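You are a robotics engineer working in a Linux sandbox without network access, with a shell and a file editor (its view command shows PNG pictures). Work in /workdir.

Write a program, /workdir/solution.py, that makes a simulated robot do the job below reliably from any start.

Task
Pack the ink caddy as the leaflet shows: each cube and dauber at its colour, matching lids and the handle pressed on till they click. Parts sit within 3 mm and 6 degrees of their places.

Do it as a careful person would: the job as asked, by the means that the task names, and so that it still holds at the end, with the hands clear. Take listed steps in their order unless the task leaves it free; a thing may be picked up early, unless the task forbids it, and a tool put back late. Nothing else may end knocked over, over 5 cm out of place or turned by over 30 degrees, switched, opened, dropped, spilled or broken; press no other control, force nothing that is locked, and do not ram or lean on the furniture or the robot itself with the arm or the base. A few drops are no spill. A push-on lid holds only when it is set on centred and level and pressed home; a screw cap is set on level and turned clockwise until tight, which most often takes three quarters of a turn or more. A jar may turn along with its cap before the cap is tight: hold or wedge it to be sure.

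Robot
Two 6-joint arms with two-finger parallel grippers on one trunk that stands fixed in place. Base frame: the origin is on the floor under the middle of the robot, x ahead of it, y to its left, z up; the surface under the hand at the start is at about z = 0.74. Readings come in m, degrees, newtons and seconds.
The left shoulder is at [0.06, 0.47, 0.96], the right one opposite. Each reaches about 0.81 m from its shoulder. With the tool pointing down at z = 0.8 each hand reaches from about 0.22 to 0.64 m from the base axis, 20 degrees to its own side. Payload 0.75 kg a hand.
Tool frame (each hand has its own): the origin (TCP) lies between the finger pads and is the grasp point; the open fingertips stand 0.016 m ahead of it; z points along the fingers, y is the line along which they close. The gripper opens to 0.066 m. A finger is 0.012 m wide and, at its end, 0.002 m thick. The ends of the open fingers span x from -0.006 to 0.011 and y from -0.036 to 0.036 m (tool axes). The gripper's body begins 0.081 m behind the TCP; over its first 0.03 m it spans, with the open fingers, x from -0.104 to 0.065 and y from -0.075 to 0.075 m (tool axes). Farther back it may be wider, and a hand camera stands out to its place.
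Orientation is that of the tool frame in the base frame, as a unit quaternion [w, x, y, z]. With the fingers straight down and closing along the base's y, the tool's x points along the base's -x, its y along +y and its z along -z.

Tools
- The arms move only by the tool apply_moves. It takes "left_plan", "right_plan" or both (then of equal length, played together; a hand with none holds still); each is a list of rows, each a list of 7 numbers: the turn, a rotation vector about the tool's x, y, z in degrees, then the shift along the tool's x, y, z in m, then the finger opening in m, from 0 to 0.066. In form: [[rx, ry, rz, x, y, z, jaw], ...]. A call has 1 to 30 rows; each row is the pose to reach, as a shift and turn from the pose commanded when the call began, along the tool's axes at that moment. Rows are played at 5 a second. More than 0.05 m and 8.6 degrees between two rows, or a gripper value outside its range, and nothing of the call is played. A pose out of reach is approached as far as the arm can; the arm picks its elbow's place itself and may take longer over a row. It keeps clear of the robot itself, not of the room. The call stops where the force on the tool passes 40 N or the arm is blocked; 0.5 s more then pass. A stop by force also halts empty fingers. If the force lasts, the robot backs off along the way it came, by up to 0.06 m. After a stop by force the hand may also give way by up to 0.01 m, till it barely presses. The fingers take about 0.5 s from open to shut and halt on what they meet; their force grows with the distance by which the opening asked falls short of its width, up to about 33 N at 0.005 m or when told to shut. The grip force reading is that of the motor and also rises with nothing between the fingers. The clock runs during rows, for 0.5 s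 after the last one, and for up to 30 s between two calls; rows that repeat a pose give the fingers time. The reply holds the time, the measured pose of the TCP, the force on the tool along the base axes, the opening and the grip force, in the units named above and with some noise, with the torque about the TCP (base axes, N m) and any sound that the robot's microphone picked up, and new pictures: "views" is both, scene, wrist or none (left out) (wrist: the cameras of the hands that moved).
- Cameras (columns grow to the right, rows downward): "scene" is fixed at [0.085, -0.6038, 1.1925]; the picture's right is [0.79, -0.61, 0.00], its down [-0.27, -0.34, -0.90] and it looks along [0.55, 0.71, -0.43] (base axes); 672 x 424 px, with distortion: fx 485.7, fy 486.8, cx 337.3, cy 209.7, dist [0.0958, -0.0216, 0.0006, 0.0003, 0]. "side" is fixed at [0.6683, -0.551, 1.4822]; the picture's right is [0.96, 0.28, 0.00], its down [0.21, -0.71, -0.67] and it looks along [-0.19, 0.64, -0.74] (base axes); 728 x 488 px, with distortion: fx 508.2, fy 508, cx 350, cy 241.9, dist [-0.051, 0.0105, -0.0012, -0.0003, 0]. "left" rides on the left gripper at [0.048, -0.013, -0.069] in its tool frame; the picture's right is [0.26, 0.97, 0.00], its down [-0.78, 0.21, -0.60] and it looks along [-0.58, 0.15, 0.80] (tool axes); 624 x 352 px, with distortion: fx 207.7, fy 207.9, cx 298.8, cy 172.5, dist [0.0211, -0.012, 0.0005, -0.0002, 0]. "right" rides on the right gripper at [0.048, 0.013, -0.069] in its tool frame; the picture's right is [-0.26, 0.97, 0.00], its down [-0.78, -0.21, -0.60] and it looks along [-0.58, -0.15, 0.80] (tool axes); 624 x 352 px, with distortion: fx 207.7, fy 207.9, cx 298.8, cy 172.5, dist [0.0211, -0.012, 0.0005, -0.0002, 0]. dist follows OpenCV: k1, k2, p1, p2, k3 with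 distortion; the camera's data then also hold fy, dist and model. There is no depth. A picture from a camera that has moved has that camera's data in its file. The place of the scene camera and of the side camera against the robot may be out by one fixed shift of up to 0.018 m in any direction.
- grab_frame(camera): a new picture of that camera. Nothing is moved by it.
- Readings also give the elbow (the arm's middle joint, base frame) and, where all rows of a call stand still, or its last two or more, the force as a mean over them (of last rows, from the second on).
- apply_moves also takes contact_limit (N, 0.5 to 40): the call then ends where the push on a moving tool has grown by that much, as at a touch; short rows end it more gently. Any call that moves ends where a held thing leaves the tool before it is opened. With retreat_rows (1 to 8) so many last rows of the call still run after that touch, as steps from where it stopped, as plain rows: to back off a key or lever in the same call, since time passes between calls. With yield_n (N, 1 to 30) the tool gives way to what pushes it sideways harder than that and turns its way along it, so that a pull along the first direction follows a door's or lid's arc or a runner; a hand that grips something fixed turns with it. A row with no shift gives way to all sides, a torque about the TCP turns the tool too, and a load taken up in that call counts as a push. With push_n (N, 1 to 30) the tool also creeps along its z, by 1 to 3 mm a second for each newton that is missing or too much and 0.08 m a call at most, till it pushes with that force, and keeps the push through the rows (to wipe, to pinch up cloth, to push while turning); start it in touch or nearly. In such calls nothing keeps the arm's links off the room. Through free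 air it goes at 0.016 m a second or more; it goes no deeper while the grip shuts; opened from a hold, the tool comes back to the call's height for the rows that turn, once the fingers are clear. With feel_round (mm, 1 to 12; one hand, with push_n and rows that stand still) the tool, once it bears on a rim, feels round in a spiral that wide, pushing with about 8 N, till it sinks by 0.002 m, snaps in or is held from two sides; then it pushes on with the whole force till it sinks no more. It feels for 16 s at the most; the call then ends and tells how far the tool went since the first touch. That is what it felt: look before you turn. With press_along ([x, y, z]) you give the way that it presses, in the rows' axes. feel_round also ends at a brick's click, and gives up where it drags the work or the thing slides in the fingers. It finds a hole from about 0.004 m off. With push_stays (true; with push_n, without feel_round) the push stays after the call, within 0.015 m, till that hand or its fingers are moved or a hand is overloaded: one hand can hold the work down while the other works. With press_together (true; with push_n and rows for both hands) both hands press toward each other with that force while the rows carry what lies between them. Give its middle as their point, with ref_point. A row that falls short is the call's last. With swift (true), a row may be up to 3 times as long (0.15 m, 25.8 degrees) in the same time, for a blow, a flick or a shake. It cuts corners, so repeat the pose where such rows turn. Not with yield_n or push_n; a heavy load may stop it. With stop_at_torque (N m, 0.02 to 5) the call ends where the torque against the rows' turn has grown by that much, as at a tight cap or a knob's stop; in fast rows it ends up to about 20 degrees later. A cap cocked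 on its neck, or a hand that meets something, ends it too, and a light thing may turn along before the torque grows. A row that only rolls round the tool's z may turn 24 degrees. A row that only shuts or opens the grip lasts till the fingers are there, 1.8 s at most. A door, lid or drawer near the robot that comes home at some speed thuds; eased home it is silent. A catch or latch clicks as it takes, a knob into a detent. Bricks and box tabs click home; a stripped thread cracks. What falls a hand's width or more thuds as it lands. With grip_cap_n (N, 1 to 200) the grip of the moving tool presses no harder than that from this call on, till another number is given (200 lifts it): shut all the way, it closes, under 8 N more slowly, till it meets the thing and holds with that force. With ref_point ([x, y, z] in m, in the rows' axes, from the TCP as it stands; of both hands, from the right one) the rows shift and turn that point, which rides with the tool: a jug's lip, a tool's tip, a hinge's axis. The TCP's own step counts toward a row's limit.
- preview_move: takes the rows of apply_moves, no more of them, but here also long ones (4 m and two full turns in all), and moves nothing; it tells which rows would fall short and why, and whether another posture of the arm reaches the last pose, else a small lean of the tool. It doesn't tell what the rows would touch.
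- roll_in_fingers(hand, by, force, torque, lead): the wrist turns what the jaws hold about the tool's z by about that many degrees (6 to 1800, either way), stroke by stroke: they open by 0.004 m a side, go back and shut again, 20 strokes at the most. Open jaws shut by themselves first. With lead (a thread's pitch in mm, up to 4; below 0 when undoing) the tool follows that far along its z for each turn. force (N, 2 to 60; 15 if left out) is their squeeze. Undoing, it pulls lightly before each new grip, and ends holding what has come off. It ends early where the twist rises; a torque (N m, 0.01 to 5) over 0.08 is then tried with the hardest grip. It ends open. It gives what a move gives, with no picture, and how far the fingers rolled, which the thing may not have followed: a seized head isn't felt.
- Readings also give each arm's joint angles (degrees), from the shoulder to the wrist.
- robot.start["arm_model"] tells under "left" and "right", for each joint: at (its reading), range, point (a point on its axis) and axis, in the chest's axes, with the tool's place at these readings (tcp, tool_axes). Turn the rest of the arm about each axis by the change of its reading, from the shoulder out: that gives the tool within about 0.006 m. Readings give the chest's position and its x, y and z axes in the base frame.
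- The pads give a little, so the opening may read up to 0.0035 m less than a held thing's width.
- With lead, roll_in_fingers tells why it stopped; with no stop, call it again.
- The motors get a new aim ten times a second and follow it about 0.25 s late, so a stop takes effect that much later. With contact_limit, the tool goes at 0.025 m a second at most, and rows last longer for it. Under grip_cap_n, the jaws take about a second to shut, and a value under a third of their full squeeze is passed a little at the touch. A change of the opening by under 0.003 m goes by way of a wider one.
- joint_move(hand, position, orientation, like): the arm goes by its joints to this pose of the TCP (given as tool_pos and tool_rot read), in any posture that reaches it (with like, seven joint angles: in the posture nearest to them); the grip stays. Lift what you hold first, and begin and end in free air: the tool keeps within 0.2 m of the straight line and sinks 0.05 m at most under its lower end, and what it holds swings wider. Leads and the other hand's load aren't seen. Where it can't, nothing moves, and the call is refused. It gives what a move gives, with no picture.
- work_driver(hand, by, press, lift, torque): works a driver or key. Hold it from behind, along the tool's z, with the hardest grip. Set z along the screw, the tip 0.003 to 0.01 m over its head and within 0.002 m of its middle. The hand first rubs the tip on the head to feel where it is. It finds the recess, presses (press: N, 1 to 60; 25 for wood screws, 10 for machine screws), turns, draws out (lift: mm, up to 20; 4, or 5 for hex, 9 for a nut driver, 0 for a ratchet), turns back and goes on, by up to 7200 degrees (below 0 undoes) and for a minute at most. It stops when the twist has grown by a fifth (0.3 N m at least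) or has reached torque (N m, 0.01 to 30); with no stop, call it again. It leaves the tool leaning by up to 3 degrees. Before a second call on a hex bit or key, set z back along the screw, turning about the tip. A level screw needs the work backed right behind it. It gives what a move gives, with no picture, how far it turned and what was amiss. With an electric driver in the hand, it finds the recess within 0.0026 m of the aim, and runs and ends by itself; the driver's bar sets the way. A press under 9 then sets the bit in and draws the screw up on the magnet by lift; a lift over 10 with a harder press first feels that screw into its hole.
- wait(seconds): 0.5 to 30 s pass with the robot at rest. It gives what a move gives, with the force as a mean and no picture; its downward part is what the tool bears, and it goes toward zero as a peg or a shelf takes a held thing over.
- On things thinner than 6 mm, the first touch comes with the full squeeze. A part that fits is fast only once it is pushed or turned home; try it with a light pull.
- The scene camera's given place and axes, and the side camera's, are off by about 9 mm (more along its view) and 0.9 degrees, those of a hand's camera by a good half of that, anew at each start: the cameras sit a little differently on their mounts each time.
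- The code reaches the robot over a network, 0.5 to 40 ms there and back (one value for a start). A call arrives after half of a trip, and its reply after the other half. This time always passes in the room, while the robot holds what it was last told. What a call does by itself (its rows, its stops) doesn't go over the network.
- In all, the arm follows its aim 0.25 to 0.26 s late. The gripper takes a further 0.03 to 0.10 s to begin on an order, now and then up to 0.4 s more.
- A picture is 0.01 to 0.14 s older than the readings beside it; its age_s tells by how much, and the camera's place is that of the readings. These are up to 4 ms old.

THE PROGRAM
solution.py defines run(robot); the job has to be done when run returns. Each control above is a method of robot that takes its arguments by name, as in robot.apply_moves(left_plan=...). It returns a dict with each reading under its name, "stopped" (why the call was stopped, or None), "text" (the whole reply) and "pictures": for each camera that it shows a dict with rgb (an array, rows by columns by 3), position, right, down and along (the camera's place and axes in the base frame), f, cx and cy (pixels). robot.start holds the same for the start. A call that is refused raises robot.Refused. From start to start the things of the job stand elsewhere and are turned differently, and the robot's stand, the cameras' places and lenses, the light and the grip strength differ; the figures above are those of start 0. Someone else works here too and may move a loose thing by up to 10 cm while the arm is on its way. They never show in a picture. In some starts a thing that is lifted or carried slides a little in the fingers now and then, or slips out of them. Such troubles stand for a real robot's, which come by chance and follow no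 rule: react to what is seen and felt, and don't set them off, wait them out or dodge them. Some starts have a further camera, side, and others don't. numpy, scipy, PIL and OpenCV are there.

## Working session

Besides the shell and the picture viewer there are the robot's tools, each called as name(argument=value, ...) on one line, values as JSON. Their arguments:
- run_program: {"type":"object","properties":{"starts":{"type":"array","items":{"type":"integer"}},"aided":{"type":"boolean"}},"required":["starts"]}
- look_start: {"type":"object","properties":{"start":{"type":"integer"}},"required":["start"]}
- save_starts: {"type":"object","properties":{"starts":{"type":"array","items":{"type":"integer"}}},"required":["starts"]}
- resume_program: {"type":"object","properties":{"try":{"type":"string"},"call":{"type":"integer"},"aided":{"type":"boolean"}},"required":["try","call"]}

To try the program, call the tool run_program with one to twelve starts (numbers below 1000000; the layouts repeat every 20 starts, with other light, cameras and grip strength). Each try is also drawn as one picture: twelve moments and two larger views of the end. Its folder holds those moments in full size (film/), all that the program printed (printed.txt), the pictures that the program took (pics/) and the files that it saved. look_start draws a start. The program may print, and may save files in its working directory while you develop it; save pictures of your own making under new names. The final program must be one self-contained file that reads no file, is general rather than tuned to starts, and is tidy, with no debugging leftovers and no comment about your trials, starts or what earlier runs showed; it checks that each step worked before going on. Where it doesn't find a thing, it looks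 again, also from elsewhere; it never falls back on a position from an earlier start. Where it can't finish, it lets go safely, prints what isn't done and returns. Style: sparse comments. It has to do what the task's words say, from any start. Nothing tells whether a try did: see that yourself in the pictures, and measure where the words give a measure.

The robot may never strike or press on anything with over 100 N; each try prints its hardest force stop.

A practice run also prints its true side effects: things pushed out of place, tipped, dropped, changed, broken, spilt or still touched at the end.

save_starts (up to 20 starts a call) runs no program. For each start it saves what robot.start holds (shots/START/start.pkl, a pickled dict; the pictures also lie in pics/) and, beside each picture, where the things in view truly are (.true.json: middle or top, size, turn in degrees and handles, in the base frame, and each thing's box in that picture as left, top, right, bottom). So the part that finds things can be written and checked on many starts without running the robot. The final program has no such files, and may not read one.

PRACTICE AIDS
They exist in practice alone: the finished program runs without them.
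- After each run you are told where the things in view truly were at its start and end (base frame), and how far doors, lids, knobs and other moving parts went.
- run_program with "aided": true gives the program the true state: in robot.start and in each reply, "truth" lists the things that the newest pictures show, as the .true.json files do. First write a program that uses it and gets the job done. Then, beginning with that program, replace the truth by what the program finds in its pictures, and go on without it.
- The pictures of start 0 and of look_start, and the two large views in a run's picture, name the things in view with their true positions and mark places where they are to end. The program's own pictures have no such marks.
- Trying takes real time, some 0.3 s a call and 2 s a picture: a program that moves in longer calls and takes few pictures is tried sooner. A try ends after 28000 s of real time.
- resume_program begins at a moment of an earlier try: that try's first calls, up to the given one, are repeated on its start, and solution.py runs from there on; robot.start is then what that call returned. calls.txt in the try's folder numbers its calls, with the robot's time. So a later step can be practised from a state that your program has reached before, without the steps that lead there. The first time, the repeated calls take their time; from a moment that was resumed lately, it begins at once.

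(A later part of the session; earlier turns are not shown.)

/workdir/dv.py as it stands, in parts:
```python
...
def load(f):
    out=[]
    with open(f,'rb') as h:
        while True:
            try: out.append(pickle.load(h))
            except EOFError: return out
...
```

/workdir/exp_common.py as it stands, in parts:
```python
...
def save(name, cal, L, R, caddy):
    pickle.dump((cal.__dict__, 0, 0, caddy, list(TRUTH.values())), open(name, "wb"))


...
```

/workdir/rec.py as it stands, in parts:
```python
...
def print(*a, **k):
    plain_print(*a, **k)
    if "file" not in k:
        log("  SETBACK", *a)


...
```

View /workdir/v/a.png

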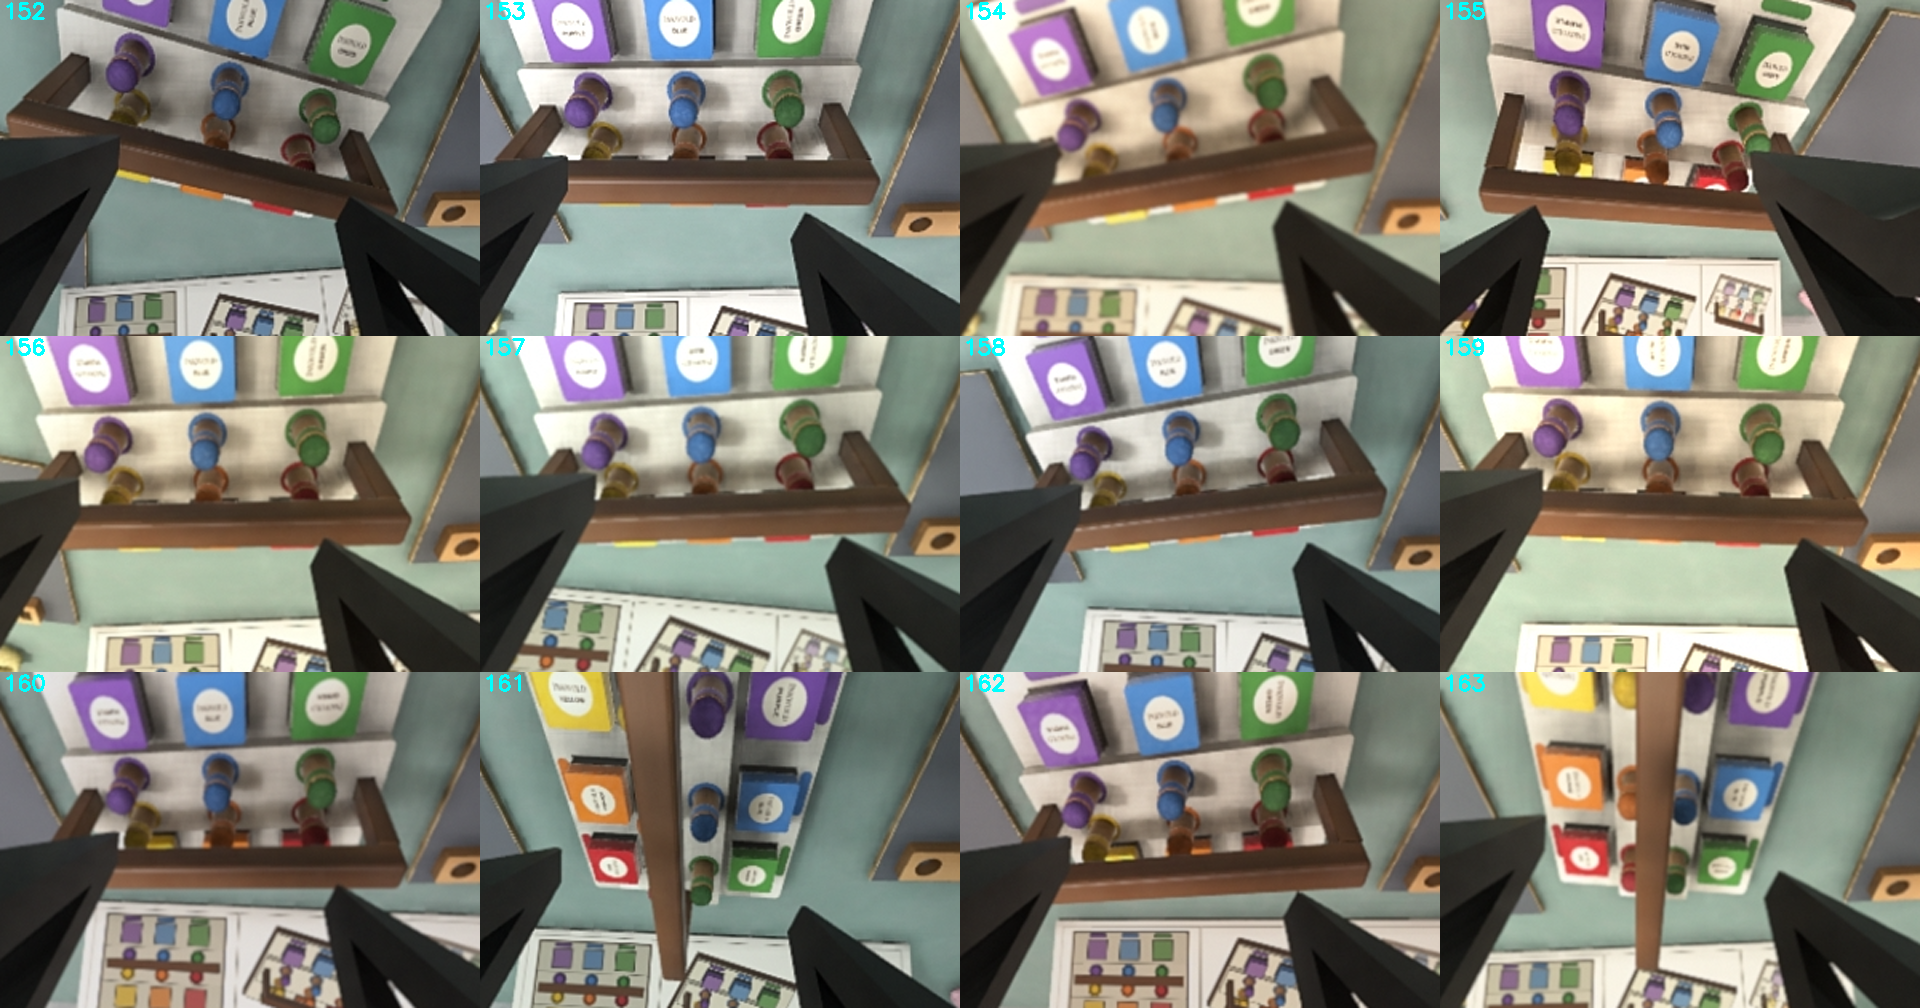

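View /workdir/runs/042_start161/film.png

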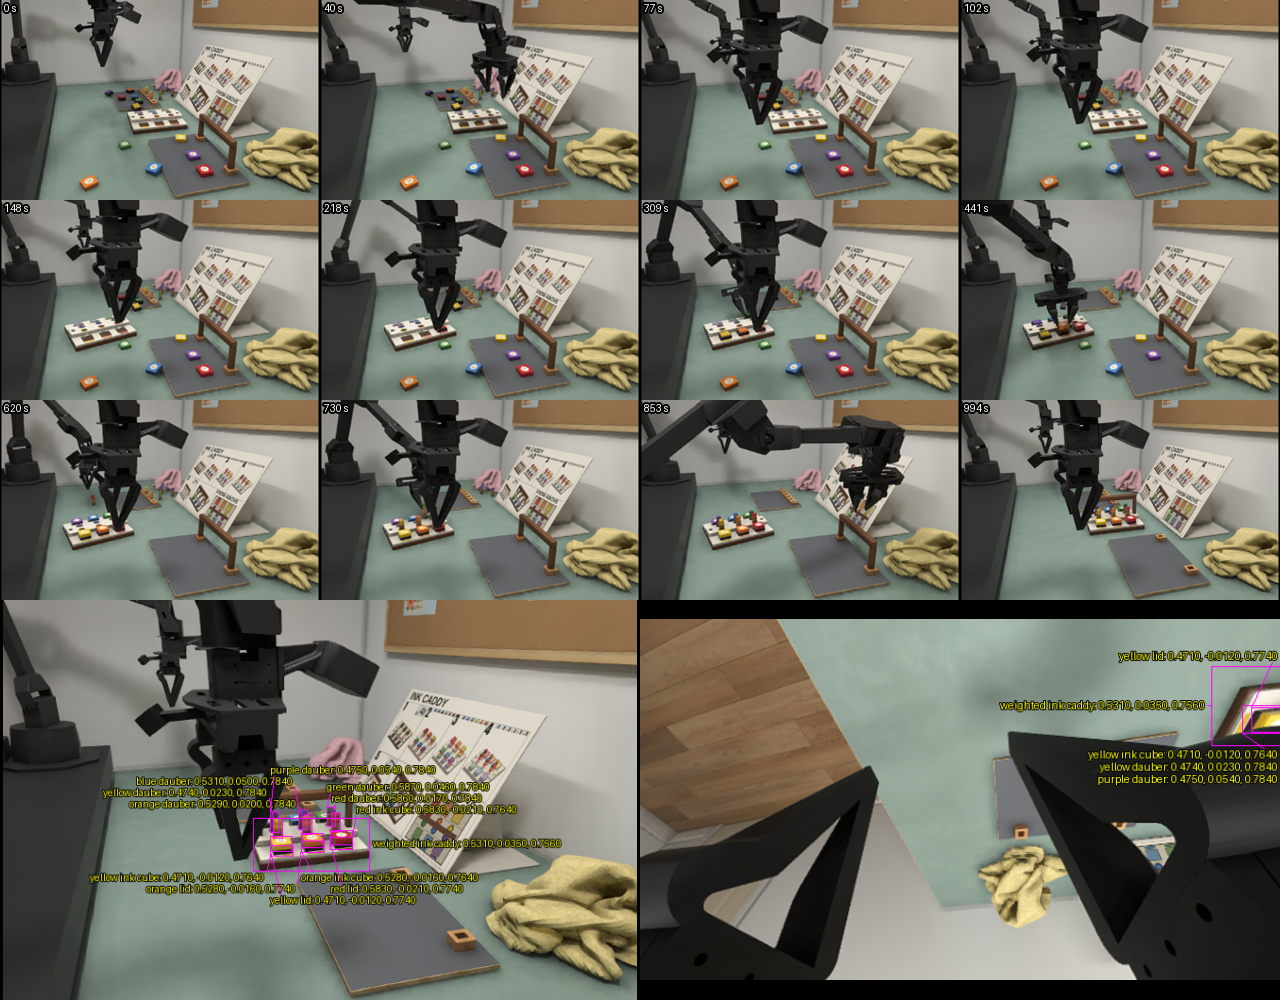

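```bash
cd /workdir && sed -n 1105,1175p solution.py; tail -130 runs/042_start161/calls.txt | cut -c1-160; ls runs/042_start161/pics/*.png | sed 's/.*\///' | sort -n | tail -30 | tr '\n' ' '
```

```text
        x, y, z, w = Rotation.from_matrix(T[:3, :3]).as_quat()
        try:
            self.read(self.robot.joint_move(hand=self.hand, position=T[:3, 3].tolist(), orientation=[w, x, y, z],
                                            like=list(self.reply[f"{self.hand}_joint angles"])))
        except self.robot.Refused:
            self.command = self.q
        self.aim, self.sense, self.bias, self.force = self.q, np.zeros(6), np.zeros(6), np.zeros(3)

    @property
    def pose(self):
        return self.calibration.tool(self.hand, self.q)

    @property
    def target(self):
        return self.calibration.tool(self.hand, self.aim)

    @property
    def parked(self):
        return apart(self.pose, parking(self.hand))[0] < 0.05

    def joints_for(self, T):
        return self.calibration.joints(self.hand, T)

    def outline(self):
        """Points on the gripper and its load, in the tool's frame."""
        load = [apply(self.hold, self.load.hull)] if self.load else []
        return np.vstack([gripper(max(self.jaw, self.opening)), *load])

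    def send(self, commands):
        back = inv(forward(self.hand, self.command))
        steps = [twist_of(back @ forward(self.hand, command)) for command in commands]
        rows = np.array([[*deg(step[:3]), *step[3:], self.jaw] for step in steps]).tolist()
        self.read(self.robot.apply_moves(**{f"{self.hand}_plan": rows}, views="none"))
        self.command, stopped = commands[-1], self.reply["stopped"]
        if "out of reach" in self.reply["text"]:
            self.calibration.dead_ends[self.hand].append(self.q)
            stopped = stopped or "out of reach"
        if stopped:
            self.synchronise()
        if self.load and self.opening < 0.5 * self.grasp.width:
            self.load.pose, self.load = flat(*self.pose[:2, 3], yaw_of(self.pose @ self.hold)), None
            raise Setback("it has slipped out of the fingers")
        if stopped:
            raise Setback(f"the {self.hand} arm was stopped: {stopped}")

    def give(self, q, force):
        """The joints' deflection when the fingertips push with this force."""
        T, J = forward(self.hand, q), jacobian(self.hand, q)
        push = T[:3, :3].T @ force
        return J.T @ np.r_[np.cross(TIP, push), push] / STIFFNESS

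    def play(self, path, forces=None):
        """Follows a path of joint angles, in free air or pushing with these forces."""
        commands, last = [], self.aim
        for k, q in enumerate(path):
            going = abs(q - last) > rad(0.05)
            self.sense, last = np.where(going, np.sign(q - last), self.sense), np.where(going, q, last)
            commands.append(q + lead(q, self.sense) + self.bias + (0 if forces is None else self.give(q, forces[k])))
        rows = [row for a, b in zip([self.command, *commands], [*commands, commands[-1]]) for row in stepped(self.hand, a, b)]
        for k in range(0, len(rows), 30):
            self.send(rows[k:k + 30])
        self.aim, self.force = path[-1], np.zeros(3) if forces is None else forces[-1]
        if forces is None:
            if apart(self.pose, self.target)[0] > 0.02:
                self.synchronise()
                raise Setback(f"the {self.hand} arm was held up")
            self.bias, self.aim = np.clip(self.bias + 0.6 * (self.aim - self.q), *rad([-1.5, 1.5])), self.q

    def line(self, A, B, step=0.02):
        """A straight path, with rows of at most this length."""
        distance, angle = apart(A, B)
434 742.5 s grab_frame
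435 748.8 s apply_moves
436 748.8 s grab_frame
437 750.5 s apply_moves
438 750.5 s grab_frame
439 751.6 s apply_moves
440 753.3 s apply_moves
441 754.4 s apply_moves
442 756.2 s apply_moves
443 762.7 s apply_moves
444 764.4 s apply_moves
445 764.4 s grab_frame
446 766.4 s apply_moves
447 767.3 s apply_moves
448 768.2 s apply_moves
449 769.1 s apply_moves
450 771.2 s apply_moves
451 772.4 s apply_moves
452 774.1 s apply_moves
453 776.4 s apply_moves
454 776.4 s grab_frame
455 777.7 s apply_moves
456 777.7 s grab_frame
457 779.7 s apply_moves
458 780.6 s apply_moves
459 781.5 s apply_moves
460 782.4 s apply_moves
461 784.3 s apply_moves
462 786.1 s apply_moves
463 787.2 s apply_moves
464 788.3 s apply_moves
465 790.0 s apply_moves
466 790.0 s grab_frame
467 796.7 s apply_moves
468 796.7 s grab_frame
469 798.4 s apply_moves
470 798.4 s grab_frame
471 799.5 s apply_moves
472 801.0 s apply_moves
473 802.1 s apply_moves
474 803.9 s apply_moves
475 810.4 s apply_moves
476 812.7 s apply_moves
477 812.7 s grab_frame
478 814.6 s apply_moves
479 815.5 s apply_moves
480 816.4 s apply_moves
481 817.3 s apply_moves
482 819.0 s apply_moves
483 820.8 s apply_moves
484 821.9 s apply_moves
485 823.0 s apply_moves
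486 824.7 s apply_moves
487 824.7 s grab_frame
488 831.4 s apply_moves
489 831.4 s grab_frame
490 835.5 s apply_moves
491 835.5 s grab_frame
492 841.3 s apply_moves
493 847.5 s apply_moves
494 847.5 s grab_frame
495 853.1 s apply_moves
496 853.1 s grab_frame
497 854.9 s apply_moves
498 854.9 s grab_frame
499 856.0 s apply_moves
500 857.8 s apply_moves
501 858.9 s apply_moves
502 860.6 s apply_moves
503 861.3 s joint_move
504 862.4 s apply_moves
505 863.5 s apply_moves
506 865.2 s apply_moves
507 870.8 s apply_moves
508 870.8 s grab_frame
509 875.6 s apply_moves
510 875.6 s grab_frame
511 881.8 s apply_moves
512 881.8 s grab_frame
513 888.1 s apply_moves
514 888.1 s grab_frame
515 890.1 s apply_moves
516 890.1 s grab_frame
517 891.6 s apply_moves
518 893.1 s apply_moves
519 894.2 s apply_moves
520 895.9 s apply_moves
521 902.5 s apply_moves
522 903.2 s apply_moves
523 909.7 s apply_moves
524 911.0 s apply_moves
525 911.1 s grab_frame
526 911.1 s grab_frame
527 912.4 s apply_moves
528 912.4 s grab_frame
529 912.4 s grab_frame
530 914.0 s apply_moves
531 914.9 s apply_moves
532 915.8 s apply_moves
533 917.7 s apply_moves
534 919.8 s apply_moves
535 921.0 s apply_moves
536 922.5 s apply_moves
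537 924.2 s apply_moves
538 930.8 s apply_moves
539 937.3 s apply_moves
540 938.0 s apply_moves
541 944.1 s apply_moves
542 944.2 s grab_frame
543 948.1 s apply_moves
544 948.1 s grab_frame
545 954.1 s apply_moves
546 960.1 s apply_moves
547 960.1 s grab_frame
548 964.3 s apply_moves
549 964.3 s grab_frame
550 966.3 s apply_moves
551 967.2 s apply_moves
552 968.1 s apply_moves
553 969.0 s apply_moves
554 970.7 s apply_moves
555 971.9 s apply_moves
556 978.4 s apply_moves
557 981.9 s apply_moves
558 983.1 s apply_moves
559 984.2 s apply_moves
560 985.9 s apply_moves
561 988.2 s apply_moves
562 988.3 s grab_frame
563 993.9 s apply_moves
483_left.png 485_left.png 487_left.png 494_left.png 504_left.png 506_left.png 516_left.png 518_left.png 520_left.png 528_left.png 538_left.png 540_left.png 542_left.png 545_right.png 548_right.png 550_right.png 560_right.png 562_right.png 564_right.png 566_right.png 568_right.png 578_left.png 579_right.png 581_left.png 582_right.png 595_right.png 597_right.png 601_left.png 603_left.png 616_left.png 
```

```bash
cd /workdir && python - <<'E'
import numpy as np,cv2,json
from PIL import Image
names='545_right 548_right 550_right 560_right 562_right 564_right 566_right 568_right 579_right'.split()
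ims=[]
for n in names:
    im=np.array(Image.open(f'runs/042_start161/pics/{n}.png').convert('RGB')).copy()
    j=json.load(open(f'runs/042_start161/pics/{n}.json'))
    print(n,np.round(j['position'],3))
    cv2.putText(im,n,(3,18),0,.6,(0,255,255),2); ims.append(im)
Image.fromarray(np.vstack([np.hstack(ims[k:k+3]) for k in range(0,9,3)])).save('v/b161.png')
E
grep -n "joint_move" runs/042_start161/calls.txt; grep -n "def pick\|def take\|def grasp\|def lift" solution.py
```

```text
545_right [ 0.26  -0.022  0.982]
548_right [ 0.61  -0.329  0.952]
550_right [ 0.609 -0.316  0.906]
560_right [ 0.507 -0.245  0.99 ]
562_right [ 0.553 -0.307  0.955]
564_right [ 0.259 -0.023  0.987]
566_right [ 0.612 -0.33   0.947]
568_right [ 0.61  -0.317  0.903]
579_right [0.253 0.014 0.929]
1:1 0.8 s joint_move
2:2 1.5 s joint_move
503:503 861.3 s joint_move
690:        def take(x):
1854:    def pick(self, arm, part, move):
```

View /workdir/v/b161.png

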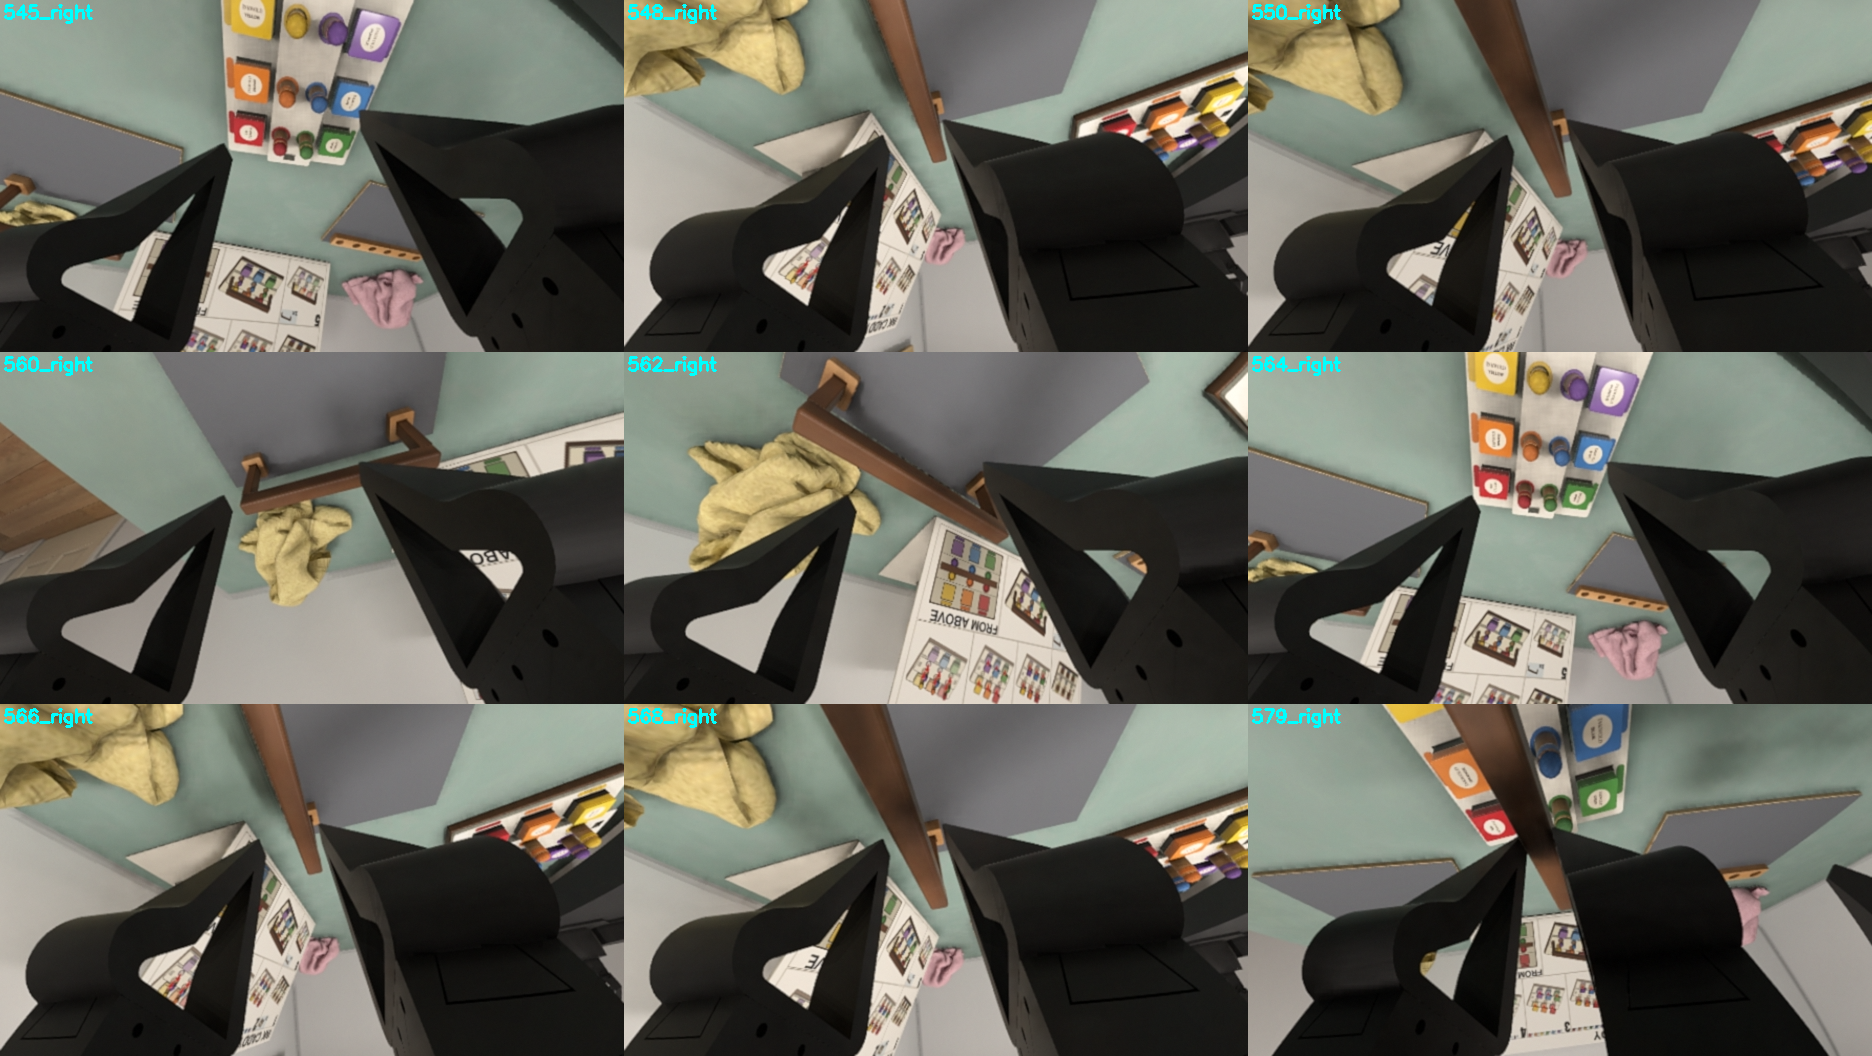

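View /workdir/runs/042_start154/film.png

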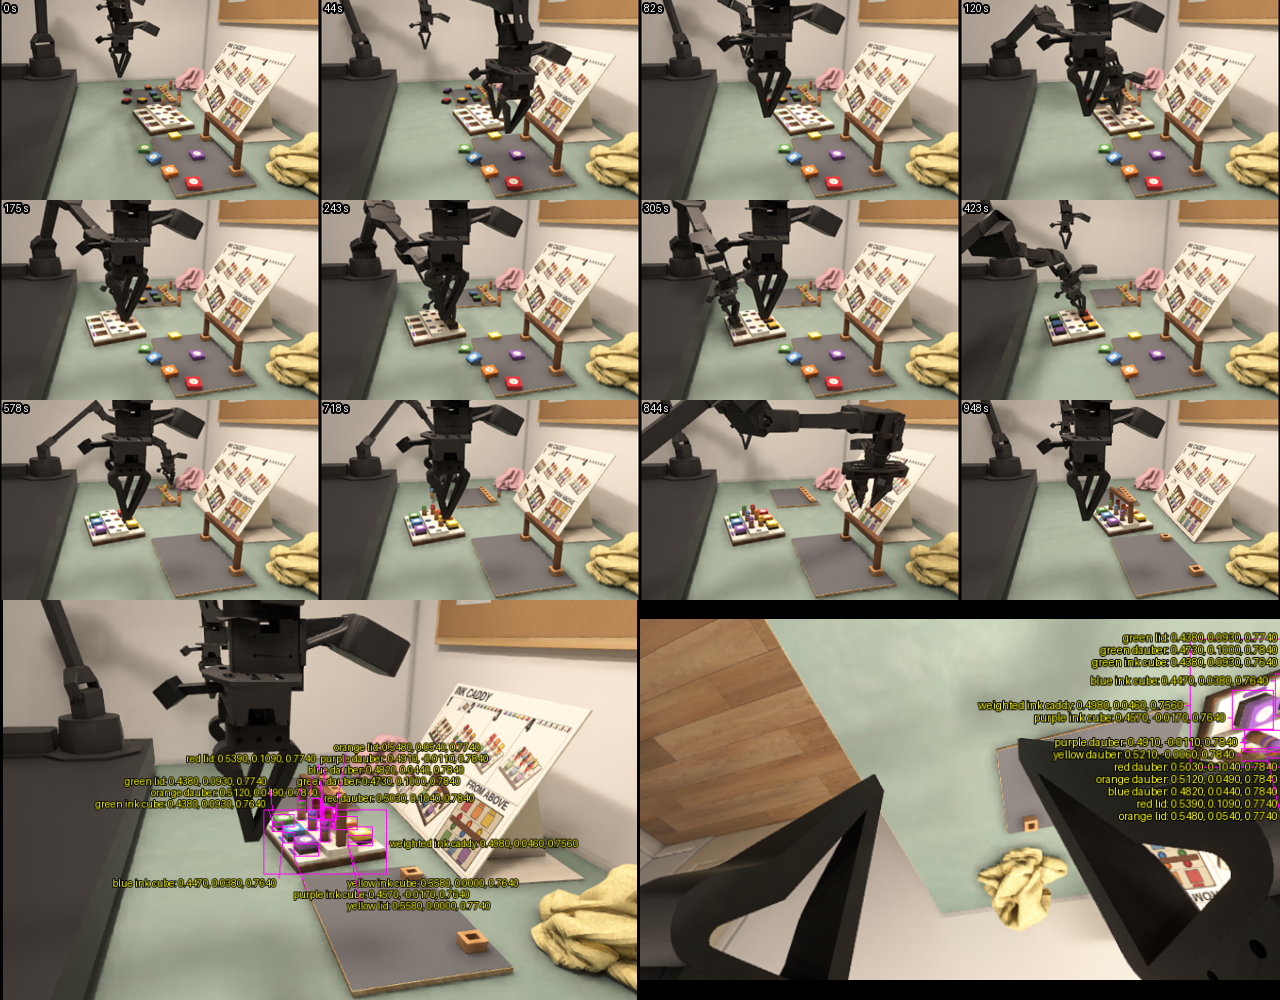

